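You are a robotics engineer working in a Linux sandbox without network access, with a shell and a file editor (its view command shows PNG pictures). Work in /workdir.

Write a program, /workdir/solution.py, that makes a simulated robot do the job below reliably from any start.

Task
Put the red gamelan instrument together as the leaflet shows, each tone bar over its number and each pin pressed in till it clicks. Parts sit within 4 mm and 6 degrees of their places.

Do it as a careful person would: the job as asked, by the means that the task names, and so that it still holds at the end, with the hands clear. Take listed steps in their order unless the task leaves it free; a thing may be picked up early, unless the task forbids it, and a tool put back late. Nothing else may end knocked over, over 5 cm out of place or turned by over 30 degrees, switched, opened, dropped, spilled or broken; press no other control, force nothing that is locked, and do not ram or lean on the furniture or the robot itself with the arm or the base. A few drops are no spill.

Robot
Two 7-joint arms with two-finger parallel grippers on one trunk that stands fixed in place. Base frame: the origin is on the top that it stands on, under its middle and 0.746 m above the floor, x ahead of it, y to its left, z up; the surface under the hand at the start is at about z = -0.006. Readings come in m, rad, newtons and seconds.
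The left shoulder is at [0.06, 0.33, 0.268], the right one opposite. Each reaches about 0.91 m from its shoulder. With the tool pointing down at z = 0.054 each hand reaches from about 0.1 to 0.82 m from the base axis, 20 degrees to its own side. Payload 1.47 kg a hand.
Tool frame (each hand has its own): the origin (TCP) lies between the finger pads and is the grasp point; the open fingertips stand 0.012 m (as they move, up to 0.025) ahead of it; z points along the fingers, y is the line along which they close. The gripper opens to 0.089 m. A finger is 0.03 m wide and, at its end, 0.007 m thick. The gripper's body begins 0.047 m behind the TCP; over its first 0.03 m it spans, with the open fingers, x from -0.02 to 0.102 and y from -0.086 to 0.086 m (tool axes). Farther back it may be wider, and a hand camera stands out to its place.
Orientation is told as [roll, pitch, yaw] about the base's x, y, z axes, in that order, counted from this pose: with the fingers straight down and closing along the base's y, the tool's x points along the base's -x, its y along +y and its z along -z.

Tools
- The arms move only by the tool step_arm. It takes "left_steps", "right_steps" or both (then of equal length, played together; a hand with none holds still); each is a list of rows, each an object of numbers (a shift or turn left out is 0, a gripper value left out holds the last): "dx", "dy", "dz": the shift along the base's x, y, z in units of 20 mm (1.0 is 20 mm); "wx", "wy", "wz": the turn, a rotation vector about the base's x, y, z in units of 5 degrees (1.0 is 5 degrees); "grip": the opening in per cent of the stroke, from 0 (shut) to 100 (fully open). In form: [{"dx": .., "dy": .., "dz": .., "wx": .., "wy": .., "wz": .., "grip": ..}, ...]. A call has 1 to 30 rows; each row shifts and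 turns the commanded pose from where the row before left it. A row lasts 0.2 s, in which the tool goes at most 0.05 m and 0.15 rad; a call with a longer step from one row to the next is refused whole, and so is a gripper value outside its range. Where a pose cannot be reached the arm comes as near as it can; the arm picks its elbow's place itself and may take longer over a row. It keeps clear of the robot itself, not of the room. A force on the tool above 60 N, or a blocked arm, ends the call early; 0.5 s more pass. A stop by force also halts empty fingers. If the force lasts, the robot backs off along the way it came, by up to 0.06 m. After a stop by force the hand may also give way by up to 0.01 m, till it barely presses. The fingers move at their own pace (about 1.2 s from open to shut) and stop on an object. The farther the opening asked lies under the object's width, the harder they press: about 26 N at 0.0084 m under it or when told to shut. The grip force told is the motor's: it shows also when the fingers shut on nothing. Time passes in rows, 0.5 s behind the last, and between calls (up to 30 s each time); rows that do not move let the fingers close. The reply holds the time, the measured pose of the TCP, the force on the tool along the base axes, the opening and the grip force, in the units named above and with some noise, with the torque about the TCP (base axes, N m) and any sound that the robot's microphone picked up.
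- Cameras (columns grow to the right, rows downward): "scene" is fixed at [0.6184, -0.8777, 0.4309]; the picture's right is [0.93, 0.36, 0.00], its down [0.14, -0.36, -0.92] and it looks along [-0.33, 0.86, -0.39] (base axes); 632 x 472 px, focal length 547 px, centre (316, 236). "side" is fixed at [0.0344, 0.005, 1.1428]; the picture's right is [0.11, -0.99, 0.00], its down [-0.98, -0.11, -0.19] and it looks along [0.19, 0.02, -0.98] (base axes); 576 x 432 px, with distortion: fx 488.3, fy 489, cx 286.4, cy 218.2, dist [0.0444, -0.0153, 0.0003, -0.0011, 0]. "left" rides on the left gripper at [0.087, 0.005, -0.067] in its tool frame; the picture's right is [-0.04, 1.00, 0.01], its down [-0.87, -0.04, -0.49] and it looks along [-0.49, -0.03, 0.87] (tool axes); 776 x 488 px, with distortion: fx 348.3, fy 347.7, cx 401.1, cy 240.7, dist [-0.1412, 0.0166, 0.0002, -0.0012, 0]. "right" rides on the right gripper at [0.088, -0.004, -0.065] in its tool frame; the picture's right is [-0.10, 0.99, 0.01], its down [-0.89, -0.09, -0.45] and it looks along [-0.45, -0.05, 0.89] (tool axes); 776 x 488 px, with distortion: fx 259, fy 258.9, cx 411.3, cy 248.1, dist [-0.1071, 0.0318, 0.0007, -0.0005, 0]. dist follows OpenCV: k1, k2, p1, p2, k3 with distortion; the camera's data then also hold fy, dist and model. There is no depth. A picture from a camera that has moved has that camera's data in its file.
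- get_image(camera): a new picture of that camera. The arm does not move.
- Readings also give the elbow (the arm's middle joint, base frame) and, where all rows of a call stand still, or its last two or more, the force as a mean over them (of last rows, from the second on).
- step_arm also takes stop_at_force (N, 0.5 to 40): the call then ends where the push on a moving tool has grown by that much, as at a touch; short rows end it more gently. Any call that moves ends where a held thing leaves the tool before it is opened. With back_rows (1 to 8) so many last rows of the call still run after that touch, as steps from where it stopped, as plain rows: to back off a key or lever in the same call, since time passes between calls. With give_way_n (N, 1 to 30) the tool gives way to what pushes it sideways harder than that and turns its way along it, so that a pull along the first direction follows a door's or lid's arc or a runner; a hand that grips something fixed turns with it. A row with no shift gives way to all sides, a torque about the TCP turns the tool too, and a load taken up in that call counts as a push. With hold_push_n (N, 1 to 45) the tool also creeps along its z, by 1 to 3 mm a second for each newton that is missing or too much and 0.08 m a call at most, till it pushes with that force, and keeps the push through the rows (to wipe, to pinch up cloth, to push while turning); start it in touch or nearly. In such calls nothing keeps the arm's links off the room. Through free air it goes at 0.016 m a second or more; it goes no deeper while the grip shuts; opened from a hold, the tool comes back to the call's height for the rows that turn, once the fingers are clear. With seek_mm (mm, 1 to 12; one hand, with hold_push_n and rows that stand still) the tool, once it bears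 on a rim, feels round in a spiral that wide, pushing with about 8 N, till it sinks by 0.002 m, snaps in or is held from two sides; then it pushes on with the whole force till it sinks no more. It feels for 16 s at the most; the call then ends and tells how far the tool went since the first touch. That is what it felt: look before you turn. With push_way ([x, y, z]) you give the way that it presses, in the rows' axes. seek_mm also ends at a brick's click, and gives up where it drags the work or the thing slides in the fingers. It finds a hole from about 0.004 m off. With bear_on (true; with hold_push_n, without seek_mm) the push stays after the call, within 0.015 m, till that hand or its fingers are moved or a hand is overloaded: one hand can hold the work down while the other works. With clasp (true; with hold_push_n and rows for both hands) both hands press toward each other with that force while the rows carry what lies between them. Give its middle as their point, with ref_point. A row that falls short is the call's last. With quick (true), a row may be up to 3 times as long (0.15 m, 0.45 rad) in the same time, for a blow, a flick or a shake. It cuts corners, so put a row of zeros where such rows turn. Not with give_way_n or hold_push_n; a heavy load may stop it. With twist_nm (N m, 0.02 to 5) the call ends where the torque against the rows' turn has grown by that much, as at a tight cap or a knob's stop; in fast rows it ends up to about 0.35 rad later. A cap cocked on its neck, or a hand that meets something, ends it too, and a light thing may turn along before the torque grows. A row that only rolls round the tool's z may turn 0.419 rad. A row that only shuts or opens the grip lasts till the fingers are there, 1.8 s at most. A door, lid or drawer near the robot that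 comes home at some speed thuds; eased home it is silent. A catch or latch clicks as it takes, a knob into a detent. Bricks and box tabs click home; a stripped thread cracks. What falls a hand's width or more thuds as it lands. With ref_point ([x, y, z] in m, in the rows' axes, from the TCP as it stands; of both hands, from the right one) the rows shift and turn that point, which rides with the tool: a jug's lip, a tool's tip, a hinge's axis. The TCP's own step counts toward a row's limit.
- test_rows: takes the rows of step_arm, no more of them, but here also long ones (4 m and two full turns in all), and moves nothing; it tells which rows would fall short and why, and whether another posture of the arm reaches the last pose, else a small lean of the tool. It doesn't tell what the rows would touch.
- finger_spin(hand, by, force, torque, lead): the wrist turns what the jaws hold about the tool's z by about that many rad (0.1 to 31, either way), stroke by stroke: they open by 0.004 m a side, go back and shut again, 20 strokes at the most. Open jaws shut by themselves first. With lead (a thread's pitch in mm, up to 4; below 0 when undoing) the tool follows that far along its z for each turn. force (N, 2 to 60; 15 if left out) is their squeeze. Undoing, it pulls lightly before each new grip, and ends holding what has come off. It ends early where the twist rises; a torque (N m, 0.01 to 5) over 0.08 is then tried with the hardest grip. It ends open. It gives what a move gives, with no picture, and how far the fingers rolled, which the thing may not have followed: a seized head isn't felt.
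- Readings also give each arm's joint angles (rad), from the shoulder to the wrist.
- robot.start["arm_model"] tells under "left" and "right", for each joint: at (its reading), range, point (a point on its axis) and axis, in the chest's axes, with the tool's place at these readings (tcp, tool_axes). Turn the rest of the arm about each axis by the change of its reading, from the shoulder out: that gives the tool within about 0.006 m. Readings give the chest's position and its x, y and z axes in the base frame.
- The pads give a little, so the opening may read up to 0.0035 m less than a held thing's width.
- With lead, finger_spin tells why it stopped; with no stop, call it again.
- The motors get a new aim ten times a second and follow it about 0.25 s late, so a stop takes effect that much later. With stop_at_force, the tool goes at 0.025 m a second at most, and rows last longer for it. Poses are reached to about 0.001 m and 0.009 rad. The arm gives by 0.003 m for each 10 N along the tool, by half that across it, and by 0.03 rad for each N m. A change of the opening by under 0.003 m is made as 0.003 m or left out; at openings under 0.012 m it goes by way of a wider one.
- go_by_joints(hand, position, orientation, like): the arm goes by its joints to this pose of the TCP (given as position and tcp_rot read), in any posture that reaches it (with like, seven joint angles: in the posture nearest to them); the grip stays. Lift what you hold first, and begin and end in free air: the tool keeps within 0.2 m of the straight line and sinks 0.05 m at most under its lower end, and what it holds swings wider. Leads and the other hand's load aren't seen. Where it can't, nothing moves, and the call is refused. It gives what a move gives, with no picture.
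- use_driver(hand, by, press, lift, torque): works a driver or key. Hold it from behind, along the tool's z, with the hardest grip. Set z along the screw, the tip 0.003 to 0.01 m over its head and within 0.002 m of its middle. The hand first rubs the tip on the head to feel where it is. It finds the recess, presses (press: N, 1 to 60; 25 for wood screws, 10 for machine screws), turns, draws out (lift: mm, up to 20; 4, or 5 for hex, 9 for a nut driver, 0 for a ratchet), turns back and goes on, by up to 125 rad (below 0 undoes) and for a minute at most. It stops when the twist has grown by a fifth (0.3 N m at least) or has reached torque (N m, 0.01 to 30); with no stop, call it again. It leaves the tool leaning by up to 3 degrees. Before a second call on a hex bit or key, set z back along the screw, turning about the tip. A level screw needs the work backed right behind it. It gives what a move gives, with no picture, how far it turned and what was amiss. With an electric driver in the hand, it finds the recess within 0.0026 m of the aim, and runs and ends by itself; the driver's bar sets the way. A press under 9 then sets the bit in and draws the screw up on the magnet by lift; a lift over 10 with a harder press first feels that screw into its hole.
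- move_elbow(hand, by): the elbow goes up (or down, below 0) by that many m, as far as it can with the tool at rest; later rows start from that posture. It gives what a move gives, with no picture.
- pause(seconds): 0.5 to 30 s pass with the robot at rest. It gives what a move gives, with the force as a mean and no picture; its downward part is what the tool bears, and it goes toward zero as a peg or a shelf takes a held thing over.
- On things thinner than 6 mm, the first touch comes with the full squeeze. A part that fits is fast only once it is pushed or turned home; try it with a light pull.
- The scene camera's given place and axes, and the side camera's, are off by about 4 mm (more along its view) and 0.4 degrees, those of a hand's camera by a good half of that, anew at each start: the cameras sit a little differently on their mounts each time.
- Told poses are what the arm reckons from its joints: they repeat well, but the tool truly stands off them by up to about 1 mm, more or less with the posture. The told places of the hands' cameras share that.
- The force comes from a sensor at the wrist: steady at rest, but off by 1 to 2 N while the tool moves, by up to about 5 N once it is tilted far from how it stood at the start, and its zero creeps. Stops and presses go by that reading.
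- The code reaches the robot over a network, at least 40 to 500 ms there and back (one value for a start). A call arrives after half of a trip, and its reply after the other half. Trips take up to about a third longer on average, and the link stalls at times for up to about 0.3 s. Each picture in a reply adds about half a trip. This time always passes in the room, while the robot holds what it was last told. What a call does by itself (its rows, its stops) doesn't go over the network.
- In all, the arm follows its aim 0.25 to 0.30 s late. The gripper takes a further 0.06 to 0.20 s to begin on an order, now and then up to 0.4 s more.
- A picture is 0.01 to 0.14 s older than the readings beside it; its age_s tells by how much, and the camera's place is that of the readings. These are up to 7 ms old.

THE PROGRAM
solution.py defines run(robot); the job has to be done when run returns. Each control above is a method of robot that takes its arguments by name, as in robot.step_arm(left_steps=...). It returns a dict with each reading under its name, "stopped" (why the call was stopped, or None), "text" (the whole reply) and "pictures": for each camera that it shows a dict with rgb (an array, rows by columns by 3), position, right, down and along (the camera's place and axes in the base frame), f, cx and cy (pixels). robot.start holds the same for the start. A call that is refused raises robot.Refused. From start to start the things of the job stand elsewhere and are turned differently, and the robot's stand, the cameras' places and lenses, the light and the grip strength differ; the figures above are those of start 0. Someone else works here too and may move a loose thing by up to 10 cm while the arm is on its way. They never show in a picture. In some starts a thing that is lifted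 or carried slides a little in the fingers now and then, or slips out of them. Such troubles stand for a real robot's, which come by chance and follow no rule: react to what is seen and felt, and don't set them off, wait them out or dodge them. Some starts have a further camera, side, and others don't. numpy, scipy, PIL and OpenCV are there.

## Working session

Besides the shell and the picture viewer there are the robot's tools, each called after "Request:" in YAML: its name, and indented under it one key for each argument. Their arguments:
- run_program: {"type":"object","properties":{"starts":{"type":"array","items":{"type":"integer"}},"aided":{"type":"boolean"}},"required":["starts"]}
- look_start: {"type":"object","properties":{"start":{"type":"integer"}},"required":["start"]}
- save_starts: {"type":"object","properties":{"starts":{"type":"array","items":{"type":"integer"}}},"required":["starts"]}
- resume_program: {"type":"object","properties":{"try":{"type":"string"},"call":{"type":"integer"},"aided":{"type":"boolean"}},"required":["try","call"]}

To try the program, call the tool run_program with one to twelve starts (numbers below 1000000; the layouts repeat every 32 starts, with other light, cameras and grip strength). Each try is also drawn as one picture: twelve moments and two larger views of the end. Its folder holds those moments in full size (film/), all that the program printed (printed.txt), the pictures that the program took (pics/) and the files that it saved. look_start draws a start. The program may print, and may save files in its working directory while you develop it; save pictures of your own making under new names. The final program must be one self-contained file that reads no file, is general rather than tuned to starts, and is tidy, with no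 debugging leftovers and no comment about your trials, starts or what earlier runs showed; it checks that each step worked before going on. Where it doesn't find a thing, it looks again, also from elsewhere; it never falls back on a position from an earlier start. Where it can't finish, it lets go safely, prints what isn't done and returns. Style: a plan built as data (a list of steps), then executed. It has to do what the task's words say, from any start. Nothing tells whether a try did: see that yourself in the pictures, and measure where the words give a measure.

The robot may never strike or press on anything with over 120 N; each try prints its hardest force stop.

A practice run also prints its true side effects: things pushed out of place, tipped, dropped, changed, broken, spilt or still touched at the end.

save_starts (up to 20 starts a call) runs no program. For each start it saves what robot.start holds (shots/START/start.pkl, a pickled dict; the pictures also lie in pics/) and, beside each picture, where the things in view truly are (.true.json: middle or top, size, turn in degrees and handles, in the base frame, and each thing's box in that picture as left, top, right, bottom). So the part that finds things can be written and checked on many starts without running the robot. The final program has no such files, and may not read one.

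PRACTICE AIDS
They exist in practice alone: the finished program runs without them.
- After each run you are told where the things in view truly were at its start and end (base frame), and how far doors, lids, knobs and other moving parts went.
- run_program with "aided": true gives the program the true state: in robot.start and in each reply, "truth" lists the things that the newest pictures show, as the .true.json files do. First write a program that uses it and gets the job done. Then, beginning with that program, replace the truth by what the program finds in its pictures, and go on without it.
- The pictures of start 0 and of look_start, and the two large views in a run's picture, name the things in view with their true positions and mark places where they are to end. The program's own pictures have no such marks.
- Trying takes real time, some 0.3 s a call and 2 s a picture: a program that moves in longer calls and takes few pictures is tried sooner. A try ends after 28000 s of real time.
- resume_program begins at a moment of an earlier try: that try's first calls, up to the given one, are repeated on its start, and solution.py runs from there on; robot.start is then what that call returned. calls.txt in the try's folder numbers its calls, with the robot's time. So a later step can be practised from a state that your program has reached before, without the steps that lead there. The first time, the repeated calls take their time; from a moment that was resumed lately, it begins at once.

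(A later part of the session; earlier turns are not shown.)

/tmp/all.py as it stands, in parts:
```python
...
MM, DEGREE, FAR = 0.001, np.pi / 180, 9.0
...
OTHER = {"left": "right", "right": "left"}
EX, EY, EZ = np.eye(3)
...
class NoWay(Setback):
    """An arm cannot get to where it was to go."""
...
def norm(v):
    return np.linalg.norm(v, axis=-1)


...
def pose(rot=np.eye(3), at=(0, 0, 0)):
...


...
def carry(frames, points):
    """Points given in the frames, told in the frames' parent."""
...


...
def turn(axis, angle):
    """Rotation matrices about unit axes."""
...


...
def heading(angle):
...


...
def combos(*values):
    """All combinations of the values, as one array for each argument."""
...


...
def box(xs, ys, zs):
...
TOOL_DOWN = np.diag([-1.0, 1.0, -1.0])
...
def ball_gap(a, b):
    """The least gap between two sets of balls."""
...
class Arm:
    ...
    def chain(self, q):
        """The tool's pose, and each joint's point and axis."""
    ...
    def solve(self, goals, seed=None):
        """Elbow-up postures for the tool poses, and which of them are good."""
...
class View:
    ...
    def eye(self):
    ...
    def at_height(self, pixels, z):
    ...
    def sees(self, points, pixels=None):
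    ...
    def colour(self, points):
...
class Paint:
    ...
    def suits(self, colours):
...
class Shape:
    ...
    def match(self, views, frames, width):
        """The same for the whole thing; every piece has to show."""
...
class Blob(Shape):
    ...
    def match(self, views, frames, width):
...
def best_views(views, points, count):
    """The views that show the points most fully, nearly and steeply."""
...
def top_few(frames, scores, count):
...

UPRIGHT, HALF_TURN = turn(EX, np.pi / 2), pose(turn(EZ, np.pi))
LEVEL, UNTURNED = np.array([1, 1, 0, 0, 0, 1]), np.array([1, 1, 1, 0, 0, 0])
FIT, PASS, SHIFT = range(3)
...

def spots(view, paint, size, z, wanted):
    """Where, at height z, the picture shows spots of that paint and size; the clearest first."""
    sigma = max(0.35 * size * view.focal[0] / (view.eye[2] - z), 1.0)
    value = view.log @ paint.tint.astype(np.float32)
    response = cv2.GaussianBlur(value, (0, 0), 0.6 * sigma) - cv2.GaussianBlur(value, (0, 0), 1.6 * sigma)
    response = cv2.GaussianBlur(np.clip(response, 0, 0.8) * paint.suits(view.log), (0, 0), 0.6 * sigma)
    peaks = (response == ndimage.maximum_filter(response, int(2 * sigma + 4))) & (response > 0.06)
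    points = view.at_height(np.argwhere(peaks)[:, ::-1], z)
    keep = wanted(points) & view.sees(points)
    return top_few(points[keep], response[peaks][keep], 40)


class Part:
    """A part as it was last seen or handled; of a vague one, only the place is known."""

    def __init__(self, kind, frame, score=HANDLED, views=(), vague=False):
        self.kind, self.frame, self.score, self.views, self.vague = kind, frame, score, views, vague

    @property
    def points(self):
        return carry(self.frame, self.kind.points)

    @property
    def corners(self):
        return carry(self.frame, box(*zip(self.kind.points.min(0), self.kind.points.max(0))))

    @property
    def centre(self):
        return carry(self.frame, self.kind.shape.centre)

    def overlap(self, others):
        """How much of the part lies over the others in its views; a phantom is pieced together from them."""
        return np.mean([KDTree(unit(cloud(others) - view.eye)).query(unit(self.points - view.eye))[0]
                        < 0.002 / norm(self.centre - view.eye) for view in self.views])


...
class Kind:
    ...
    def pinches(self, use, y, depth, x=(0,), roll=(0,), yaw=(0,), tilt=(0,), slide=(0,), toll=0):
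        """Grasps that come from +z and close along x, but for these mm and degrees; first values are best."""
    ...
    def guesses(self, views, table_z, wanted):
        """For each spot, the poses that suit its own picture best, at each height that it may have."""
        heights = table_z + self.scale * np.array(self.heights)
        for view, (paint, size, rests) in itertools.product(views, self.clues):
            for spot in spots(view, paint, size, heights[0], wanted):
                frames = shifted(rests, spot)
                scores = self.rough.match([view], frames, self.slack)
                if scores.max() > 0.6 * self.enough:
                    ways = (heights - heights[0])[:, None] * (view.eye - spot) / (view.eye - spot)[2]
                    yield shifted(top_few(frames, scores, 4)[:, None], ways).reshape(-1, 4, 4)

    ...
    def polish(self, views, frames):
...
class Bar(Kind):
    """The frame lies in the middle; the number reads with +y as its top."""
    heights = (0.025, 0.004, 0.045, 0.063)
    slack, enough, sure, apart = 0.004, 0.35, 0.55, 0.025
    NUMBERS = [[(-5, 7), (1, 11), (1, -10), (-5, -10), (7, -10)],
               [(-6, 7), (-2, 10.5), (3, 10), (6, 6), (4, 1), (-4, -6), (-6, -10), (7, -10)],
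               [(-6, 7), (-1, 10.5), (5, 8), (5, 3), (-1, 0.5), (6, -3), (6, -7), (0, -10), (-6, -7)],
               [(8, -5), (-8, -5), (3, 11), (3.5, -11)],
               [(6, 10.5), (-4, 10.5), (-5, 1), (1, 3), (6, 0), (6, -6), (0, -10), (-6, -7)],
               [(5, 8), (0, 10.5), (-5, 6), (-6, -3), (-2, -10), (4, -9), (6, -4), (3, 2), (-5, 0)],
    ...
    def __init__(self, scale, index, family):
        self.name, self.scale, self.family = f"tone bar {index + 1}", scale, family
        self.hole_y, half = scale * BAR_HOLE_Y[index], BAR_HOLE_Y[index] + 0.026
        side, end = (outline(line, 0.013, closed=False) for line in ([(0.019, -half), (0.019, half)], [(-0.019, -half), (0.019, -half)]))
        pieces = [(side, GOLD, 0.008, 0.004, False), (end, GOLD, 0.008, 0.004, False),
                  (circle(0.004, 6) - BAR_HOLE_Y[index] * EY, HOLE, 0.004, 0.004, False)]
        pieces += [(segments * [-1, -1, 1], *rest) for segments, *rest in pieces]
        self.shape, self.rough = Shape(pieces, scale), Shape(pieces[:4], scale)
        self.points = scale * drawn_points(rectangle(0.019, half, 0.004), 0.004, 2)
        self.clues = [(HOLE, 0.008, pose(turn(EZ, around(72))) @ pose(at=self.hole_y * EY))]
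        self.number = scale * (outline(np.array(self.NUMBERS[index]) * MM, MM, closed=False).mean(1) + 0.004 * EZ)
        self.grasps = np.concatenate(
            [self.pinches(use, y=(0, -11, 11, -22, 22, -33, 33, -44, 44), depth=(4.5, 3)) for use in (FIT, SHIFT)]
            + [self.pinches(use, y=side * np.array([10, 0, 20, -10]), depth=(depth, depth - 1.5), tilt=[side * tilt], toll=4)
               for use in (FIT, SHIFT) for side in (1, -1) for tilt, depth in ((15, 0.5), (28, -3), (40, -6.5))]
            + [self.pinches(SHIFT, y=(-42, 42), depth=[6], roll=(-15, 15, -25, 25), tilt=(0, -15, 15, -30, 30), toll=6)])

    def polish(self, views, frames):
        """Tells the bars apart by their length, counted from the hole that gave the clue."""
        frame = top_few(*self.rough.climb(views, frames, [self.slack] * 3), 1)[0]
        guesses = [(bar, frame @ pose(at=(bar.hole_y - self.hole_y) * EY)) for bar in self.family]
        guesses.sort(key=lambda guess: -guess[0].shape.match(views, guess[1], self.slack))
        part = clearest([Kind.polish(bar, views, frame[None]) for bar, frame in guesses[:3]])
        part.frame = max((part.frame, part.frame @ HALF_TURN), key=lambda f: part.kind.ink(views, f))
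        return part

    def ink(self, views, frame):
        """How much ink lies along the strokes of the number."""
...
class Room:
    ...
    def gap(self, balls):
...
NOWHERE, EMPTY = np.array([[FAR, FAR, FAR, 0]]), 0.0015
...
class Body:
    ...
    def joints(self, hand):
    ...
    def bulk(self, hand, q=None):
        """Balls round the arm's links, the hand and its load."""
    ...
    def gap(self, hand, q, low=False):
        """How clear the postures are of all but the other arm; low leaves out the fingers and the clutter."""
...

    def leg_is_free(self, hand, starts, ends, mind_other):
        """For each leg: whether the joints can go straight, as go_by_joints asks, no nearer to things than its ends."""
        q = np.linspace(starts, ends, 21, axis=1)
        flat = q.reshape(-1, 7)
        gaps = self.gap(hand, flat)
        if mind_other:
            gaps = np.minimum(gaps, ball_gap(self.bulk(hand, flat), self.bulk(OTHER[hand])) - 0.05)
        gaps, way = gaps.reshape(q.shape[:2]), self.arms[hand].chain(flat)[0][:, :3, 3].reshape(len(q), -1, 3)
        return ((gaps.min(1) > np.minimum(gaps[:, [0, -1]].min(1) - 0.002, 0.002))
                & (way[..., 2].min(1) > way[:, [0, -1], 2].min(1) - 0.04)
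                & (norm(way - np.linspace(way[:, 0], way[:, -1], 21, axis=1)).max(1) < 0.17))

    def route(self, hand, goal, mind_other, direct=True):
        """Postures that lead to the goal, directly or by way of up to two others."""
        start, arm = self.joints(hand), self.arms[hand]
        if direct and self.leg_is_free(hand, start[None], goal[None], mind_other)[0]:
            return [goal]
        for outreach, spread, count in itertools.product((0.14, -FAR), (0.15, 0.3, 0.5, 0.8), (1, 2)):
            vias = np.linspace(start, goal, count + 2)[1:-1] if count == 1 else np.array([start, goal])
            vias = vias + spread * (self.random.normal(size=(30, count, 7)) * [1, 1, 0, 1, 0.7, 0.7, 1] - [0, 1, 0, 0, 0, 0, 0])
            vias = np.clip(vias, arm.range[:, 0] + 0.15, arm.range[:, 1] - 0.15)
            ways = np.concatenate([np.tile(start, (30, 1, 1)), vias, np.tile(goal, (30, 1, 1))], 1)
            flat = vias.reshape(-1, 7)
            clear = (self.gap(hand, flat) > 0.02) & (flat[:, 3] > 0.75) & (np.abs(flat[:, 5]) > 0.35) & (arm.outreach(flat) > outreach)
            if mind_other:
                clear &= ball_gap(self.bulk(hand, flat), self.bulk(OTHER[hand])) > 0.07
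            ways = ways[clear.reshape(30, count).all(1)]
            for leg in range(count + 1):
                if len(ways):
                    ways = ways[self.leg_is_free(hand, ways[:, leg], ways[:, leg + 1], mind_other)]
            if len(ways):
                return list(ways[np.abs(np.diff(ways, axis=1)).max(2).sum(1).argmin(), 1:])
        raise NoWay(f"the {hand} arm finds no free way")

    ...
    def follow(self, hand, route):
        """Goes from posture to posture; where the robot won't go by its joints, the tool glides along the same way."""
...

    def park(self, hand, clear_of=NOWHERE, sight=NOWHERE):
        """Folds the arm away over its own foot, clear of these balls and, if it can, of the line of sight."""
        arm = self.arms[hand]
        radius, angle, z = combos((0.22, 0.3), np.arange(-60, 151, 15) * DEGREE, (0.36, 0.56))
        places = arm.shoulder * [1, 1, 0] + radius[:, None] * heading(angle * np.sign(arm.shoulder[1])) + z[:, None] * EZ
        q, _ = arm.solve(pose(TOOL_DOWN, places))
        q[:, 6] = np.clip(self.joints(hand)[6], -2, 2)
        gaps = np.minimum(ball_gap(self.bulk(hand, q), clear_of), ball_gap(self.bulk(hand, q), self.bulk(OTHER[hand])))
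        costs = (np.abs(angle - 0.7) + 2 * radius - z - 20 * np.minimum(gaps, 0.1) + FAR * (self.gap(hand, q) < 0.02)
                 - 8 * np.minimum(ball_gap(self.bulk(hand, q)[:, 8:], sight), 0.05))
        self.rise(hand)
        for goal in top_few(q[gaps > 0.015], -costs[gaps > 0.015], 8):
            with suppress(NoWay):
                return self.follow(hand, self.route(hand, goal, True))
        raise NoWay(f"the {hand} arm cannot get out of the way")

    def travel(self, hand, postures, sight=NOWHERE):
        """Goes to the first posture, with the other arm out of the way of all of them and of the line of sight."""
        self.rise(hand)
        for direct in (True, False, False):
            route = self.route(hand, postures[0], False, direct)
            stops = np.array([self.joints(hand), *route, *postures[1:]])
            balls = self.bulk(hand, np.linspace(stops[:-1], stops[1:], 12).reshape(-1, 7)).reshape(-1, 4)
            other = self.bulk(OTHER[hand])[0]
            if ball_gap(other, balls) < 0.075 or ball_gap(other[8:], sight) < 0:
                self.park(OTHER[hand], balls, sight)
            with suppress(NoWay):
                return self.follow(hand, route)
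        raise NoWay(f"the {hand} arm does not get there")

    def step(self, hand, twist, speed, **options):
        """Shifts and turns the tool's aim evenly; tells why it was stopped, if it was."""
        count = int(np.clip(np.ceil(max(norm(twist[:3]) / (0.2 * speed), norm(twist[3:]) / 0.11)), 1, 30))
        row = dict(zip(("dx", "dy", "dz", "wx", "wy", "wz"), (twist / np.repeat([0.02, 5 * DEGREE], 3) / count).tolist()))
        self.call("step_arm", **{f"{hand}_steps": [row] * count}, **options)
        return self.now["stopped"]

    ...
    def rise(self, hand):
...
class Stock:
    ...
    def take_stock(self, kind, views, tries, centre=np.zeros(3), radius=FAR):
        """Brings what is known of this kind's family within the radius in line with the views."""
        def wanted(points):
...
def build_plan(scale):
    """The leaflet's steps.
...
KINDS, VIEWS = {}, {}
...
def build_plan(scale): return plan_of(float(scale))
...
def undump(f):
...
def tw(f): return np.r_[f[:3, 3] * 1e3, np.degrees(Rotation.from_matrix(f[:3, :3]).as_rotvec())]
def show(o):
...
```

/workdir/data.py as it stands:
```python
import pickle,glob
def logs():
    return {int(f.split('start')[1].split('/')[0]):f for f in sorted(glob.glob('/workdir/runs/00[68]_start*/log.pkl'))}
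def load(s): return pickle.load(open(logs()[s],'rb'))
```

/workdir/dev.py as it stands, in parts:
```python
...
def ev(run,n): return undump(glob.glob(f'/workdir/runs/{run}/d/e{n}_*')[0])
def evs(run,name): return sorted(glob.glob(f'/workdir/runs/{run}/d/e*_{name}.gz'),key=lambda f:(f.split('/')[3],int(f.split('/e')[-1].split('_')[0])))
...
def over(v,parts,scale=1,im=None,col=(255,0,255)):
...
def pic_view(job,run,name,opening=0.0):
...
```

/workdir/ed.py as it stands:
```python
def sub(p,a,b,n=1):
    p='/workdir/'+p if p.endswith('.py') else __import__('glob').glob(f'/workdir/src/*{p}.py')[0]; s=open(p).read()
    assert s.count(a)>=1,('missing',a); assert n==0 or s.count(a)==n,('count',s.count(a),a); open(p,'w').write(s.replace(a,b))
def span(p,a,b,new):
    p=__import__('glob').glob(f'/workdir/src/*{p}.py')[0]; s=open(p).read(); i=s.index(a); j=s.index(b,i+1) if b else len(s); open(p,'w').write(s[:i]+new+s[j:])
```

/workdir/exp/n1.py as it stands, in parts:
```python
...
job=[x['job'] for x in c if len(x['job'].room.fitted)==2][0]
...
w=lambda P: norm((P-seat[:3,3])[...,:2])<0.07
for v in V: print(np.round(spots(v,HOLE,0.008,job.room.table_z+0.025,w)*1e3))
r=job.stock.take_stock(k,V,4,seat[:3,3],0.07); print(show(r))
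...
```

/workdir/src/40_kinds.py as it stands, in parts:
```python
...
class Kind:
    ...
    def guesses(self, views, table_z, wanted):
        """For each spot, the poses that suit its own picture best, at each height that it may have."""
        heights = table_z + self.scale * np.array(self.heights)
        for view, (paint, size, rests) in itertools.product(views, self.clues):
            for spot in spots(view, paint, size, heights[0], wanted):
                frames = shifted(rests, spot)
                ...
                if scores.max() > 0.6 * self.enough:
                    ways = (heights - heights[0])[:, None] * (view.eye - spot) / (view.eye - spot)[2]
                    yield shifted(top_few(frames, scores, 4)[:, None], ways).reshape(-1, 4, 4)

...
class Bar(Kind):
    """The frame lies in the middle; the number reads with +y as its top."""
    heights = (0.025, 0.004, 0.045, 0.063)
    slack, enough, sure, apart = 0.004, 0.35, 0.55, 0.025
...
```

```bash
cd /workdir && cp -r src src_v1 && ls -t exp | head -30; sed -n 345,425p src/40_kinds.py; df -h /workdir | tail -1; for r in runs/03[48]*; do echo -n "$r $(ls $r/d 2>/dev/null| grep -c take_stock); "; done
```

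```text
n1.py
pc.py
seats.py
first.py
balls.py
mal.py
jit.py
sc81e.py
sc81d.py
sc81c.py
dr.py
dr2.py
kn2.py
kn.py
sc81b.py
sc81.py
hd3.py
ml.py
hd2.py
hd.py
at.py
park2.py
share.py
m45b.py
m45.py
park.py
routes.py
ho.py
gs.py
ref.py
    """The frame lies in the middle of the shoulder; the tenon points along -y, the head leans to -x."""
    name = "scroll"
    heights, view_count, heart = (0.035, 0.021, 0.05, 0.065), 6, np.array([-0.01, 0.034, 0])
    slack, enough, sure, apart, view_spread = 0.006, 0.23, 0.42, 0.03, 0.16
    BODY = np.array([(14, 0), (14, 19), (5.5, 34), (4, 40), (3, 56), (-1, 63), (-10, 70.5), (-16, 71.5),
                     (-26, 69.5), (-31, 67), (-37, 56), (-39, 47), (-34, 28), (-21, 13), (-16.5, 0)]) * MM
    TENON = np.array([(-8.8, -1), (-8.8, -18), (-6.8, -22), (6.8, -22), (8.8, -18), (8.8, -1)]) * MM
    EYE = np.array([-18.7, 50.6, 0]) * MM

    def __init__(self, scale):
        super().__init__(scale)
        angle = np.linspace(1, 11.35 ** 1.6, 18) ** (1 / 1.6)
        curl = (2.55 + angle[:, None] * 5 / np.pi) * heading(angle)[:, :2] + self.EYE[:2] / MM
        line = outline(np.concatenate([curl, [(-1.2, 5)]]) * MM, 0.009, closed=False)
        edge = 0.0009 * unit(np.cross(line[:, 1] - line[:, 0], EZ))[:, None]
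        pieces = [(outline(self.BODY, 0.009, closed=False), JADE, 0.008, 0.02, True),
                  (outline(self.TENON, 0.006), WOOD, 0.006, 0.0137, True),
                  (np.concatenate([line + edge, (line - edge)[:, ::-1]]), CURL, 0.0009, 0.02, False)]
        self.shape, self.rough = (Shape(some, scale, False, 1, WOOD, lambda body, up: 0.9 * body * (up > 0.7)) for some in (pieces, pieces[:2]))
        self.points = scale * np.concatenate([drawn_points(outline(self.BODY, 0.004), 0.02, 9),
                                              drawn_points(outline(self.TENON, 0.004), 0.0137, 6)])
        flips = turn(EX, np.array([0, np.pi]))
        tips = np.concatenate([flips, UPRIGHT @ turn(EZ, np.array([0, 62, -45, -105]) * DEGREE)])
        rests, whirls = (pose((turn(EZ, around(24))[:, None] @ turns).reshape(-1, 3, 3)) for turns in (tips, flips))
        self.clues = [(JADE, 0.05, rests @ pose(at=-self.heart))]
        self.tumbles = pose(at=self.heart) @ pose(Rotation.random(1200, 0).as_matrix()) @ pose(at=-self.heart)
        self.whirls = pose(at=scale * self.EYE) @ whirls @ pose(at=-scale * self.EYE)
        self.grasps = np.concatenate([
            self.pinches(FIT, x=[-12], y=[55], depth=(12, 7), roll=[90], tilt=(-90, -72, -108, -55, -125)),
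            self.pinches(PASS, y=(-20, -24), depth=(12, 7, 2), roll=(0, 90, 180, 270), tilt=(0, 15, 30)),
            self.pinches(PASS, y=[-27], depth=(4, 0), roll=(0, 90, 180, 270), tilt=[-20], toll=9),
            self.pinches(SHIFT, x=[-15], y=(48, 56), depth=(8, 0), roll=(0, 180, 20, 160, 200, 340),
                         yaw=(0, -30, 30, -60, 60), tilt=(0, -20, 20, -38, 38)),
            self.pinches(SHIFT, x=[-12], y=(38, 50), depth=(4, -4), roll=[90], tilt=range(-180, 180, 20))])
        self.grasps = self.grasps[(self.grasps["use"] != PASS) | (self.grasps["width"] < 0.028 * scale)]

    def shows(self, view, frame):
        """Seen edge on, a scroll has little outline to go by; then its colour tells."""
        points = carry(frame, self.points[self.points[:, 1] > 0.005] * 0.85 + 0.15 * self.heart)
        return super().shows(view, frame) or np.mean(JADE.suits(view.colour(points)) + ~view.sees(points) > 0.5) > 0.6

    def polish(self, views, frames):
        """A scroll may lean any way, and looks much alike when whirled about its round head: all such turns are tried."""
        hits = [super().polish(views, frames)]
        frames, scores = self.rough.climb(views, frames, [self.slack] * 4)
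        frame = frames[scores.argmax()]
        for turns in (self.tumbles, self.whirls, self.tumbles, self.whirls):
            if scores.max() > 0.3 and clearest(hits).score < 0.7:
                frames = top_few(frame @ turns, self.rough.match(views, frame @ turns, 1.3 * self.slack), 24)
                frames, _ = self.rough.climb(views, frames, np.geomspace(1.3, 0.6, 5) * self.slack)
                frames = top_few(*self.shape.climb(views, frames, [0.6 * self.slack]), 4)
                hits += [Kind.polish(self, views, frame[None]) for frame in frames]
                frame = clearest(hits).frame
        return clearest(hits)


class Mallet(Kind):
    """The frame lies in the middle; the head is at +y."""
    name = "mallet"
    heights = (0.022, 0.017, 0.028, 0.036)
    slack, enough, sure, apart, spins = 0.005, 0.35, 0.5, 0.05, pose(turn(EY, around(36)))
    HANDLE = np.array([(0, -90), (6.5, -89), (6.5, 65)]) * MM
    HEAD = np.array([(6.5, 65), (12, 65), (17.5, 73), (17.5, 82), (12, 90), (0, 90)]) * MM

    def __init__(self, scale):
        super().__init__(scale)
        pieces = both_sides(self.HANDLE, 0.014, BROWN, 0.005, 1) + both_sides(self.HEAD, 0.007, WOOD, 0.008, 0.75)
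        self.shape = self.rough = Shape(pieces, scale, True)
        self.points = scale * spun_points(np.concatenate([self.HANDLE, self.HEAD[1:]]), 0.004)
        self.clues = [(WOOD, 0.028, pose(turn(EZ, around(90))) @ pose(at=-0.0775 * scale * EY))]
        self.grasps = np.concatenate([self.pinches(FIT, y=(14, 8, 2), depth=(7, 5), roll=(0, -10, 10, -20, 20)),
                                      self.pinches(SHIFT, y=(30, 44, 0, -25), depth=(6, 4), roll=(0, -20, 20, -35, 35),
                                                   tilt=(0, -20, 20, -35, 35))])

    def sits(self, views, seat):
        """The cradles leave the mallet free lengthwise, so that is measured closely."""
        part = self.polish(views, seat[None])
        miss = carry(part.frame - seat, box([0], (-0.04, 0.04), [0]))
        return part.score > self.enough and norm(miss).max() < 0.005 and abs(miss[0] @ seat[:3, 1]) < 0.0023


/dev/vda        252G   21G   61G  26% /
runs/034_start129 100; runs/034_start130 34; runs/034_start134 22; runs/034_start140 28; runs/034_start141 82; runs/034_start144 22; runs/034_start147 33; runs/034_start155 31; runs/038_start160 31; runs/038_start163 31; runs/038_start165 25; runs/038_start167 25; runs/038_start169 25; runs/038_start170 36; runs/038_start171 28; runs/038_start177 24; 
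```

```bash
cd /workdir && for r in 160 163 165; do grep -B1 -A1 "snap" runs/038_start$r/log.txt | sed 's/  */ /g' | cut -c1-110 | grep -v '^--' | awk 'NR%3==2'; done; grep -A14 ">> press" runs/038_start160/log.txt | sed 's/  */ /g' | cut -c1-120 | head -16
```

```text
[298 623s] . l st [ 0.1 0.1 -3. ] p [263.4 198. 107.7] F [-1.7 1. 12. ] w 0.0 heard: snap
[342 710s] . r st [-0.1 -0.1 -3. ] p [268.7 136.5 108.3] F [ 0.2 -0.2 13.3] w 0.0 heard: snap
[389 804s] . r st [-0.4 -0.3 -3. ] p [273.2 75.6 108.3] F [-0.3 -0.2 15.4] w 0.0 heard: snap
[456 953s] . r st [-0.3 -0.7 -3. ] p [278.4 14.2 109.4] F [-0.1 0. 12.1] w 0.0 heard: snap
[526 1100s] . r st [-0.6 -0.4 -3. ] p [283. -46.5 109.1] F [ 0.5 0.8 12.1] w 0.0 heard: snap
[646 1374s] . r st [ 0. 0.1 -3. ] p [ 287.2 -108.4 108.2] F [-1.1 0.9 11.7] w 0.0 heard: snap
[711 1514s] . l st [-0. 0.6 -3. ] p [ 292.6 -169.7 107.6] F [-0.4 0.2 11.7] w 0.0 heard: snap
[266 476s] . l st [-1.9 -0.6 -3. ] p [224.5 378.5 103. ] F [ 3.2 -0.1 15.8] w 0.0 heard: snap
[340 611s] . l st [-0.6 0.6 -3. ] p [235.5 314.1 103.5] F [ 1.3 -1.8 14.9] w 0.0 heard: snap
[383 691s] . r st [-0.4 -0.4 -3. ] p [248. 263.6 103.5] F [ 1.3 -0.4 11.1] w 0.0 heard: snap
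[433 777s] . r st [-0.1 -0.3 -3. ] p [261.8 206.5 103.1] F [ 1.2 0.5 18. ] w 0.0 heard: snap
[481 861s] . r st [-0.8 -1. -3. ] p [275.8 149.5 104. ] F [ 1.3 1.4 13.9] w 0.0 heard: snap
[552 990s] . r st [-0.1 -0.5 -3. ] p [290.9 93.7 103.6] F [ 0.3 0.6 18.6] w 0.0 heard: snap
[618 1107s] . r st [-0.4 -1.2 -3. ] p [304.9 36.6 103.3] F [ 0.6 1.5 13.8] w 0.0 heard: snap
[265 540s] . l st [-1.2 -0.4 -3. ] p [293.6 355.2 105.6] F [-0.4 0.1 11.9] w 0.0 heard: snap
[313 633s] . l st [-1.9 1.1 -3. ] p [291.5 299.6 105.4] F [-1.4 0.6 16.8] w 0.0 heard: snap
[356 715s] . r st [-0.4 -1.2 -3. ] p [290.2 241.5 105.6] F [0.6 1.4 8.2] w 0.0 heard: snap
[431 879s] . l st [-0.9 0.4 -3. ] p [287.9 184.9 106.1] F [-0.2 0.2 11.4] w 0.0 heard: snap
[496 1012s] . l st [-0.8 1.1 -3. ] p [285.6 128.6 105.9] F [0.3 0.9 7.9] w 0.0 heard: snap
[541 1094s] . r st [-0.5 -0.9 -3. ] p [283.6 70. 105.4] F [-0.9 -0.1 14.6] w 0.0 heard: snap
[589 1189s] . r st [-0.5 -0.3 -3. ] p [282.4 13.9 105.9] F [-1. -0.5 7.1] w 0.0 heard: snap
[291 611s] >> press left press in the pin of tone bar 1
[292 613s] . l st [0 0 0] p [264.4 198. 137.4] F [-0.7 0.1 -0.4] w 0.0
[293 614s] . l st [-1. 0.2 -4.5] stop_at_f=6.0 p [263.4 198.3 132.7] F [-0.4 0.3 -0.4] w 0.0
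[294 618s] . l st [ 0. -0.1 -31.8] stop_at_f=3 p [263.6 198. 114.3] F [-0.5 0.1 0.1] w 0.0 TOUCH
[295 619s] . l st [-0.3 0.2 -3. ] p [263.5 197.9 114.1] F [-0.8 1.2 5.9] w 0.0
[296 620s] . l st [-0.3 0.7 -3. ] p [264.5 198. 113.6] F [-1.6 1. 11.4] w 0.0
[297 622s] . l st [-1.5 0.5 -3. ] p [262.9 198.6 110.6] F [-1.1 1.4 11.2] w 0.0
[298 623s] . l st [ 0.1 0.1 -3. ] p [263.4 198. 107.7] F [-1.7 1. 12. ] w 0.0 heard: snap
[299 624s] . l st [ 2. -1.5 24. ] p [263.1 198.4 126.3] F [-0.2 0.2 -0.5] w 0.0
[300 626s] . l st [ 0. 0. 59.7] p [263.4 197.9 186. ] F [-0.5 0. -0.3] w 0.0
[300 626s] >> carry_out e68 press in the pin of tone bar 2
[301 629s] . l go p [486.1 474.6 192. ] F [-0.3 0.2 -0.2] w 0.0
[303 632s] . l st [ 16.9 -60.6 -6.2] p [502.2 415.4 185.6] F [-0.4 0.1 -0.3] w 0.0
[305 634s] . l st [-16.1 -70.7 -9.2] p [486.4 344.5 176. ] F [-0.7 0.6 -0.6] w 0.0
[306 634s] take_stock e69 pin 0.07 -> <pin [498.1 431.3 1.9] 0.87> <pin [544.7 373.8 1.9] 0.84> (1.6s)
--
```

```bash
cd /workdir && diff -rq src src_v1; ls src_v1; cat exp/park2.py | head -40; cat exp/ho.py | head -30
```

```text
00_geometry.py
10_arm.py
20_view.py
25_shape.py
30_trough.py
40_kinds.py
50_room.py
60_body.py
70_stock.py
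80_planner.py
90_job.py
from dev import *
for r,e,h in (('024_start38',115,'left'),('024_start57',int(evs('024_start57','sits')[-1].split('/e')[-1].split('_')[0]),'right'),('024_start45',129,'right')):
    b=ev(r,e)['job'].body; b.rise=lambda h:None; b.follow=lambda h,R:R; o=[]
    for k in range(6):
        t=time.time()
        try: o.append(f'{len(b.park(h))}:{time.time()-t:.1f}s')
        except NoWay: o.append('none')
    print(r,o)
for r,f,c0 in pickle.load(open('/tmp/land0.pkl','rb')):
    VIEWS.clear(); c=undump(f'/workdir/runs/{r}/d/{f}'); job=c['job']; h,step=c['args']; b=job.body; load=b.loads[h]
    c1=job.planner.landing(h,load.kind,inv(load.frame),b.opening(h),job.room.place(step.seat)).cost
    if abs(c1-c0)>0.3: print(r,f,load.kind.name,round(c0,1),round(c1,1))
from dev import *
c=ev('023_start49',122); job=c['job']; body=job.body; giver,seat=c['args']; load=body.loads[giver]; taker=OTHER[giver]
cost,grasp,P=job.planner.meeting(giver,load.kind,inv(load.frame),body.opening(giver),seat)
for h,g in ((giver,P[giver][1]),(taker,P[taker][0])):
    R=body.route(h,g,h==taker); print(h,body.joints(h))
    for q in R: print('  ',q,body.arms[h].chain(q[None])[0][0][:3,3])
    body.now[h+'_joint angles']=R[-1]
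q=np.array([[0.997, -0.81, -0.201, 1.772, -0.644, 1.504, -0.386]]); B=body.bulk('left',q)[0]; print(B[:14]); print(job.room.gap(B[None]), job.room.space.corners[::2], job.room.table[:3,3])
print([body.arms[h].outreach(np.array([[0.402,-0.789,-0.004,1.872,-0.082,1.151,-0.842],[-0.79,-0.5,0,1.48,0,2.17,-2],[0.19,-0.059,0.,2.453,0.824,1.367,0.162]])) for h in HANDS])
```

```bash
cd /workdir && cat > exp/n2.py <<'E'
import glob,re,numpy as np
allv=[];nos=[]
for f in sorted(glob.glob('runs/0[234]*/log.txt')):
    L=open(f).read().splitlines(); P=[]
    for i,l in enumerate(L):
        if '>> press' in l:
            rows=[]
            for m in L[i+1:i+40]:
                if '   . ' not in m: break
                g=re.search(r'p \[([^\]]*)\] F \[([^\]]*)\]',m)
                if g: rows.append((float(g[1].split()[2]),float(g[2].split()[2]),'snap' in m))
            if len(rows)<4: continue
            s=[r for r in rows if r[2]]
            P.append((l.split()[0],min(r[0] for r in rows),max(r[1] for r in rows),bool(s)))
    if len(P)>=5:
        z=np.percentile([p[1] for p in P if p[3]],30)
        for p in P:
            (allv if p[3] else nos).append((f[5:17],p[0],round(p[1]-z,1),p[2]))
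print(len(allv),np.histogram([a[2] for a in allv],np.arange(-2,5.1,0.5))[0]); print([a for a in allv if a[2]>1.8]); print(nos)
E
./py exp/n2.py | sed 's/np.float64//g'; grep -h "slipped" runs/0[234]*/printed.txt | sed 's/.*: the //; s/ [0-9] / /' | sort | uniq -c; ls -d runs/0[234]* | wc -l; grep -l slipped runs/0[234]*/printed.txt | wc -l
```

```text
      3 mallet slipped
     29 pin slipped
      3 scroll slipped
     24 tone bar slipped
89
30Traceback (most recent call last):
  File "/workdir/exp/n2.py", line 16, in <module>
    z=np.percentile([p[1] for p in P if p[3]],30)
    return _quantile_unchecked(
        a, q, axis, out, overwrite_input, method, keepdims, weights)
    return _ureduce(a,
                    func=_quantile_ureduce_func,
    ...<5 lines>...
                    overwrite_input=overwrite_input,
                    method=method)
    r = func(a, **kwargs)
    result = _quantile(arr,
                       quantiles=q,
    ...<2 lines>...
                       out=out,
                       weights=wgt)
    slices_having_nans = np.isnan(arr[-1, ...])
                                  ~~~^^^^^^^^^
IndexError: index -1 is out of bounds for axis 0 with size 0
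```

```bash
cd /workdir && sed -i 's/if len(P)>=5:/if len(P)>=5 and not any(p[3] for p in P): print("NONE",f,P)\n    elif len(P)>=5:/' exp/n2.py && ./py exp/n2.py | sed 's/np.float64//g' | cut -c1-1500
```

```text
NONE runs/022_start17/log.txt [('[280', 99.2, 0.6, False), ('[391', 99.1, -0.1, False), ('[429', 99.2, 0.5, False), ('[467', 99.3, 1.3, False), ('[507', 99.2, 1.2, False)]
NONE runs/022_start5/log.txt [('[253', 106.5, -0.4, False), ('[294', 106.4, -0.3, False), ('[333', 106.3, 1.5, False), ('[375', 106.2, 1.8, False), ('[490', 106.5, 0.3, False), ('[691', 106.3, 2.5, False), ('[759', 106.2, 2.3, False)]
412 [  1   2   5  92 202  70  29   7   1   0   0   0   0   0]
[('024_start38/', '[381', (2.0), 7.4), ('027_start78/', '[445', (1.9), 6.5), ('027_start83/', '[536', (5.3), 50.3)]
[('025_start48/', '[250', (1.9), 0.6), ('025_start48/', '[287', (-0.3), 0.4), ('025_start48/', '[325', (-0.4), 0.7), ('025_start48/', '[417', (-0.5), 1.1), ('025_start48/', '[525', (-0.4), 0.3), ('026_start64/', '[458', (0.1), 2.1), ('026_start68/', '[251', (-0.1), 0.5), ('026_start68/', '[313', (0.2), -0.2), ('027_start83/', '[558', (-2.5), 55.8), ('027_start83/', '[699', (-2.7), 54.7), ('027_start83/', '[721', (-1.7), 42.5), ('027_start83/', '[767', (-1.5), 43.2), ('027_start83/', '[954', (-1.3), 43.2), ('027_start83/', '[1000', (-1.3), 43.5), ('027_start83/', '[1045', (-1.5), 42.9)]
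```

```bash
cd /workdir && cat > /tmp/e.py <<'E'
from ed import *
# --- routes and parking
span('body','    def leg_is_free(','    def route(','''    def leg_is_free(self, hand, starts, ends, mind_other):
        """For each leg: whether the joints can go straight, as go_by_joints asks.

        A leg that starts too near to something has to lead away; it comes no nearer to the other arm than its ends are.
        """
        q = np.linspace(starts, ends, 21, axis=1)
        flat = q.reshape(-1, 7)
        gaps, way = self.gap(hand, flat).reshape(q.shape[:2]), self.arms[hand].chain(flat)[0][:, :3, 3].reshape(len(q), -1, 3)
        free = (gaps > 0.002 + np.minimum(gaps[:, :1] - 0.004, 0) * np.clip(np.linspace(1.5, 0, 21), 0, 1)).all(1)
        if mind_other:
            gaps = ball_gap(self.bulk(hand, flat), self.bulk(OTHER[hand])).reshape(q.shape[:2])
            free &= gaps.min(1) > np.minimum(gaps[:, [0, -1]].min(1) - 0.002, 0.052)
        return (free & (way[..., 2].min(1) > way[:, [0, -1], 2].min(1) - 0.04)
                & (norm(way - np.linspace(way[:, 0], way[:, -1], 21, axis=1)).max(1) < 0.17))

''')
span('body','    def park(','    def step(','''    def park(self, hand, clear_of=NOWHERE, sight=NOWHERE):
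        """Folds the arm away over its own foot, clear of these balls and, if it can, of the line of sight."""
        arm = self.arms[hand]
        radius, angle, z = combos((0.22, 0.3, 0.42), np.arange(-60, 151, 15) * DEGREE, (0.36, 0.56, 0.68))
        places = arm.shoulder * [1, 1, 0] + radius[:, None] * heading(angle * np.sign(arm.shoulder[1])) + z[:, None] * EZ
        q, _ = arm.solve(pose(TOOL_DOWN, places))
        q[:, 6] = np.clip(self.joints(hand)[6], -2, 2)
        gaps = np.array([min(ball_gap(balls, clear_of), *ball_gap(balls, self.bulk(OTHER[hand]))) for balls in self.bulk(hand, q)])
        costs = (np.abs(angle - 0.7) + 2 * radius + np.abs(z - 0.56) - 20 * np.minimum(gaps, 0.1)
                 - 8 * np.minimum(ball_gap(self.bulk(hand, q)[:, 8:], sight), 0.05))
        clear = (gaps > 0.015) & (self.gap(hand, q) > 0.02) & (q[:, 3] > 0.75)
        self.rise(hand)
        for goal in top_few(q[clear], -costs[clear], 8):
            with suppress(NoWay):
                return self.follow(hand, self.route(hand, goal, True))
        raise NoWay(f"the {hand} arm cannot get out of the way")

    def travel(self, hand, postures, sight=NOWHERE):
        """Goes to the first posture, with the other arm out of the way of all of them and of the line of sight."""
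        self.rise(hand)
        for direct in (True, False, False):
            route = self.route(hand, postures[0], False, direct)
            stops = np.array([self.joints(hand), *route, *postures[1:]])
            balls = self.bulk(hand, np.linspace(stops[:-1], stops[1:], 12).reshape(-1, 7)).reshape(-1, 4)
            other = self.bulk(OTHER[hand])[0]
            with suppress(NoWay):
                if ball_gap(other, balls) < 0.075 or ball_gap(other[8:], sight) < 0:
                    self.park(OTHER[hand], balls, sight)
                return self.follow(hand, route)
        raise NoWay(f"the {hand} arm does not get there")

''')
# --- spots at any height
span('kinds','def spots(','class Part','''def spots(view, paint, size, heights, wanted):
    """The picture's spots of that paint and size that may lie at one of the heights; told at the first, the clearest first."""
    sigma = max(0.35 * size * view.focal[0] / (view.eye[2] - heights[0]), 1.0)
    value = view.log @ paint.tint.astype(np.float32)
    response = cv2.GaussianBlur(value, (0, 0), 0.6 * sigma) - cv2.GaussianBlur(value, (0, 0), 1.6 * sigma)
    response = cv2.GaussianBlur(np.clip(response, 0, 0.8) * paint.suits(view.log), (0, 0), 0.6 * sigma)
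    peaks = (response == ndimage.maximum_filter(response, int(2 * sigma + 4))) & (response > 0.06)
    points = view.at_height(np.argwhere(peaks)[:, None, ::-1], heights)
    keep = (wanted(points) & view.sees(points)).any(1)
    return top_few(points[keep, 0], response[peaks][keep], 40)


''')
sub('kinds','spots(view, paint, size, heights[0], wanted)','spots(view, paint, size, heights, wanted)')
E
PYTHONPATH=. python3 /tmp/e.py && sed -i 's/job.room.table_z+0.025,w/job.room.table_z+np.array(k.heights),w/' exp/n1.py && ./py exp/n1.py | tail -4
cat > exp/n3.py <<'E'
# regression of take_stock: old spots vs new spots
from dev import *
import dev
new=dev.spots
def old(view,paint,size,heights,wanted): return new(view,paint,size,heights[:1],wanted)
def tag(p): return f"{p.kind.name[-5:]} {np.round(p.centre*1e3).astype(int).tolist()} {p.score:.2f}{'v' if p.vague else ''}"
T=[0,0]
for r in sys.argv[1:]:
    for f in evs(r,'take_stock'):
        VIEWS.clear(); out=[]
        for i,s in enumerate((old,new)):
            c=undump(f); dev.spots=s; t=time.process_time(); out.append(c['job'].stock.take_stock(*c['args'])); T[i]+=time.process_time()-t
        a,b=out
        def lacks(A,B): return [p for p in A if p.score>p.kind.sure-0.06 and not any(q.kind is p.kind and norm(q.centre-p.centre)<0.004 and q.score>min(p.score,p.kind.sure)-0.03 for q in B)]
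        if lacks(a,b) or lacks(b,a): print(r,f.split('/')[-1][:5],'LOST',[tag(p) for p in lacks(a,b)],'NEW',[tag(p) for p in lacks(b,a)],len(a),len(b),flush=True)
    print(r,'done',np.round(T),flush=True)
E
(./py exp/n3.py 038_start160 038_start163 038_start165 038_start167 > /tmp/r1.txt 2>&1 &); (./py exp/n3.py 038_start169 038_start170 038_start171 038_start177 > /tmp/r2.txt 2>&1 &); sleep 420; cat /tmp/r1.txt /tmp/r2.txt | cut -c1-260
```

```text
 [324. 134.  20.]]


0.0 [np.False_, np.False_]
038_start160 done [118. 120.]
038_start169 done [137. 143.]
```

```bash
cd /workdir && cat >> exp/n1.py <<'E'
m=k.family[3]; tz=job.room.table_z
print('holes',carry(p.frame,box([0],(-k.hole_y,k.hole_y),[0.004]))*1e3, 'heights',tz+job.room.scale*np.array(m.heights))
for frames in m.guesses(V,tz,w):
    near=best_views(V,carry(frames[0],m.shape.middles),4)
    sc=m.rough.match(V,frames,m.slack); print(len(near),sc.max().round(2),tw(frames[sc.argmax()]))
E
./py exp/n1.py | tail -22
```

```text
 [302. 190.  20.]
 [321. 198.  20.]
 [345. 218.  20.]
 [301. 200.  20.]
 [360. 216.  20.]
 [319. 255.  20.]
 [355. 124.  20.]
 [311. 192.  20.]
 [374. 215.  20.]
 [342. 133.  20.]
 [341. 122.  20.]
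 [342. 148.  20.]
 [277. 155.  20.]
 [278. 140.  20.]
 [280. 121.  20.]
 [324. 112.  20.]
 [324. 134.  20.]]


0.0 [np.False_, np.False_]
holes [[265.711 181.979  60.803]
 [356.654 174.618  61.047]] heights [ 0.02  -0.001  0.039  0.056]
```

```bash
cd /workdir; pkill -f exp/n3.py; cat > /tmp/e.py <<'E'
from ed import *
sub('kinds','''    """The picture's spots of that paint and size that may lie at one of the heights; told at the first, the clearest first."""''',
'''    """The picture's clearest spots of that paint and size, each at the first of the heights at which it would be in sight."""''')
sub('kinds','''    keep = (wanted(points) & view.sees(points)).any(1)
    return top_few(points[keep, 0], response[peaks][keep], 40)''','''    points = points[np.arange(len(points)), view.sees(points).argmax(1)]
    keep = wanted(points) & view.sees(points)
    return top_few(points[keep], response[peaks][keep], 40)''')
sub('kinds','ways = (heights - heights[0])[:, None]','ways = (heights - spot[2])[:, None]')
sub('kinds','heights = (0.025, 0.004, 0.045, 0.063)','heights = (0.025, 0.004, 0.045, 0.063, 0.077)')
sub('kinds','(0.035, 0.021, 0.05, 0.065), 6','(0.035, 0.021, 0.05, 0.065, 0.09), 6')
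sub('kinds','heights = (0.022, 0.017, 0.028, 0.036)','heights = (0.022, 0.017, 0.028, 0.036, 0.06, 0.085)')
E
PYTHONPATH=. python3 /tmp/e.py && ./py exp/n1.py | grep -v '^ *\[' | cut -c1-200 | head -20; diff <(cat src_v1/*.py) <(cat src/*.py) | grep -c '^[<>]'
```

```text
seat [311.44  175.799  56.921   0.      0.    -89.399] -0.004715137730119633
seen [-2.461 -0.179 -0.009  0.02  -0.005 -5.109]
0.9222348933304937 [0.905 0.927 0.946 0.944 0.943 0.871]
<tone bar 3 [311.194 178.306  56.925] 0.93> [311.194 178.306  56.925   0.215  -0.036 -94.627] [0.918 0.926 0.95  0.946 0.943 0.874]
<tone bar 3 [311.238 178.307  56.941] 0.93>
<tone bar 3 [311.234 178.313  56.935] 0.93>
0.0 [np.False_, np.False_]
holes [[265.711 181.979  60.803]
0 0.31 [292.092 247.48   56.435   0.      0.     15.   ]
0 0.32 [ 340.367  183.981   56.435   -0.      -0.    -115.   ]
3 0.3 [ 327.302  158.533   56.435   -0.      -0.    -170.   ]
0 0.34 [313.184 188.675  56.435   0.      0.    100.   ]
1 0.93 [306.726 176.187  56.435  -0.     -0.    -95.   ]
2 0.28 [337.784 245.71   56.435   0.      0.    -25.   ]
0 0.29 [316.222 231.383  56.435   0.      0.     35.   ]
1 0.93 [315.329 175.872  56.435   0.      0.     85.   ]
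3 0.29 [351.724 228.184  56.435   0.      0.     35.   ]
0 0.36 [ 305.237  184.321   56.435   -0.      -0.    -115.   ]
3 0.48 [345.152 231.302  56.435  -0.     -0.    -95.   ]
0 0.32 [322.473 189.854  56.435   0.      0.    -30.   ]
47
```

```bash
cd /workdir && cat > /tmp/e.py <<'E'
from ed import *
sub('kinds','ways = (heights - spot[2])[:, None] * (view.eye - spot)','ways = np.c_[sorted(heights - spot[2], key=abs)] * (view.eye - spot)')
sub('kinds','UPRIGHT, HALF_TURN = turn(EX, np.pi / 2), pose(turn(EZ, np.pi))','UPRIGHT, HALF_TURN, TURN_OVER = turn(EX, np.pi / 2), pose(turn(EZ, np.pi)), pose(turn(EY, np.pi))')
sub('kinds','''    """The frame lies in the middle; the number reads with +y as its top."""''','''    """The frame lies in the middle; the number faces +z and reads with +y as its top. A handover turns a bar over."""''')
sub('kinds','''tilt=(0, -15, 15, -30, 30), toll=6)])
''','''tilt=(0, -15, 15, -30, 30), toll=6)])
        under = np.concatenate([self.grasps[self.grasps["use"] == SHIFT], self.pinches(PASS, y=(-44, 44, -36, 36), depth=(4.5, 3))])
        under["tool"] = TURN_OVER @ under["tool"]
        self.grasps = np.concatenate([self.grasps, under])
''')
sub('kinds','''        part.frame = max((part.frame, part.frame @ HALF_TURN), key=lambda f: part.kind.ink(views, f))
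        return part
''','''        frame = max((part.frame, part.frame @ TURN_OVER), key=lambda f: sum(f[:3, 2] @ (view.eye - part.centre) for view in views))
        frame = max((frame, frame @ HALF_TURN), key=lambda f: part.kind.ink(views, f))
        part.frame = frame @ TURN_OVER if part.kind.blank(views, frame) else frame
        return part

    def marks(self, views, frame):
        strokes = carry(frame, self.number)
        face = carry(frame, self.scale * box(np.linspace(-0.012, 0.012, 9), np.linspace(-0.016, 0.016, 11), [0.004]))
        return [norm(view.colour(strokes).mean(0) - np.median(view.colour(face), 0)) for view in views if view.sees(face).all()]

    def blank(self, views, frame):
        return False
''')
E
PYTHONPATH=. python3 /tmp/e.py && cat > exp/n4.py <<'E'
from dev import *
import os
job=ev('041_start174',29)['job']; k=build_plan(job.room.scale)[3].kind
F=pose(turn(EZ,np.radians(174)),(0.034,0.155,0.001))
names=sorted(f[:-4] for f in os.listdir('runs/040_start174/pics') if f.endswith('png') and int(f[:3])>=173)
for i in range(0,len(names),3):
    V=[pic_view(job,'040_start174',n) for n in names[i:i+3]]
    p=k.polish(V,F[None]); print('DOWN',show(p),np.round(k.marks(V,p.frame),2))
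low=[]
for r in sorted(glob.glob('runs/03[148]*')):
    for f in evs(r[5:],'choose')[:9]:
        VIEWS.clear()
        try: c=undump(f)
        except Exception as e: break
        p=c['args'][0]
        if isinstance(p.kind,Bar):
            m=p.kind.marks(p.views,p.frame); low.append((round(max(m,default=-1),2),r[5:],p.kind.name,np.round(m,2).tolist()))
low.sort(); print(len(low)); [print(l) for l in low[:8]]; print(np.percentile([m for l in low for m in l[3]],[0,1,5,50]))
E
timeout 560 ./py exp/n4.py
```

```text
DOWN <tone bar 4 [ 33.841 155.122   0.106] 0.93> [0.03 0.01 0.01]
DOWN <tone bar 4 [ 34.189 155.24   -0.591] 0.94> [0.01 0.02 0.  ]
DOWN <tone bar 4 [ 33.74  155.155  -0.342] 0.94> [0.01 0.01 0.  ]
DOWN <tone bar 4 [ 34.04  155.198   0.323] 0.94> [0.01 0.   0.01]
DOWN <tone bar 4 [ 34.031 155.165  -0.033] 0.94> [0.   0.   0.01]
DOWN <tone bar 4 [ 34.132 155.265  -0.05 ] 0.94> [0.01 0.   0.01]
DOWN <tone bar 4 [ 34.089 155.109  -0.115] 0.94> [0.01 0.02 0.01]
DOWN <tone bar 4 [ 34.168 155.199  -0.079] 0.94> [0.01 0.01 0.01]
120
(-1, '034_start129', 'tone bar 1', [])
(-1, '034_start129', 'tone bar 2', [])
(-1, '034_start129', 'tone bar 3', [])
(-1, '034_start129', 'tone bar 3', [])
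(-1, '034_start129', 'tone bar 4', [])
(-1, '034_start129', 'tone bar 5', [])
(-1, '034_start129', 'tone bar 6', [])
(-1, '034_start129', 'tone bar 7', [])Traceback (most recent call last):
  File "/workdir/exp/n4.py", line 18, in <module>
    low.sort(); print(len(low)); [print(l) for l in low[:8]]; print(np.percentile([m for l in low for m in l[3]],[0,1,5,50]))
                                                                    ~~~~~~~~~~~~~^^^^^^^^^^^^^^^^^^^^^^^^^^^^^^^^^^^^^^^^^^^
    return _quantile_unchecked(
        a, q, axis, out, overwrite_input, method, keepdims, weights)
    return _ureduce(a,
                    func=_quantile_ureduce_func,
    ...<5 lines>...
                    overwrite_input=overwrite_input,
                    method=method)
    r = func(a, **kwargs)
    result = _quantile(arr,
                       quantiles=q,
    ...<2 lines>...
                       out=out,
                       weights=wgt)
    slices_having_nans = np.isnan(arr[-1, ...])
                                  ~~~^^^^^^^^^
IndexError: index -1 is out of bounds for axis 0 with size 0
```

```bash
cd /workdir && cat > exp/n4.py <<'E'
from dev import *
low=[]
for r in sorted(glob.glob('runs/03[0148]*'))[int(sys.argv[1])::2]:
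    for f in evs(r[5:],'take_stock')[4:11]:
        VIEWS.clear()
        try: c=undump(f)
        except Exception as e: break
        k,V,_,ctr,rad=c['args']
        if isinstance(k,Bar) and rad==0.07:
            L=[p for p in c['job'].stock.loose if p.kind is k and norm(p.centre-ctr)<0.01]
            p=k.polish(V,L[0].frame[None])
            if p.score>0.55: m=p.kind.marks(V,p.frame); low.append((float(round(max(m,default=-1),2)),r[5:],p.kind.name,np.round(np.array(m,float),2).tolist()))
low.sort(); print(len(low)); [print(l) for l in low[:6]]; print(np.percentile([m for l in low for m in l[3]],[0,1,5,50]))
E
(timeout 560 ./py exp/n4.py 0 > /tmp/r1.txt 2>&1 &) ; timeout 560 ./py exp/n4.py 1; sleep 10; cat /tmp/r1.txt
```

```text
82
(1.1200000047683716, '038_start165', 'tone bar 7', [0.73, 0.74, 1.12])
(1.2000000476837158, '030_start95', 'tone bar 6', [1.03, 0.77, 1.2])
(1.2999999523162842, '038_start165', 'tone bar 2', [0.69, 0.47, 1.3])
(1.340000033378601, '034_start141', 'tone bar 2', [1.34, 1.25, 0.39])
(1.350000023841858, '030_start88', 'tone bar 2', [1.35, 0.48, 0.57])
(1.5099999904632568, '038_start171', 'tone bar 4', [1.51, 0.6, 0.28])
[0.03  0.086 0.285 1.51 ]
84
(1.1100000143051147, '034_start144', 'tone bar 4', [1.05, 0.61, 1.11])
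(1.1699999570846558, '034_start140', 'tone bar 4', [1.17, 0.34, 0.96])
(1.1699999570846558, '034_start144', 'tone bar 1', [1.17, 1.16, 0.83])
(1.309999942779541, '038_start177', 'tone bar 5', [1.31, 1.18, 0.49])
(1.3600000143051147, '038_start177', 'tone bar 2', [0.29, 0.6, 1.36])
(1.3799999952316284, '030_start86', 'tone bar 5', [1.27, 0.2, 1.38])
[0.15  0.19  0.326 1.46 ]
```

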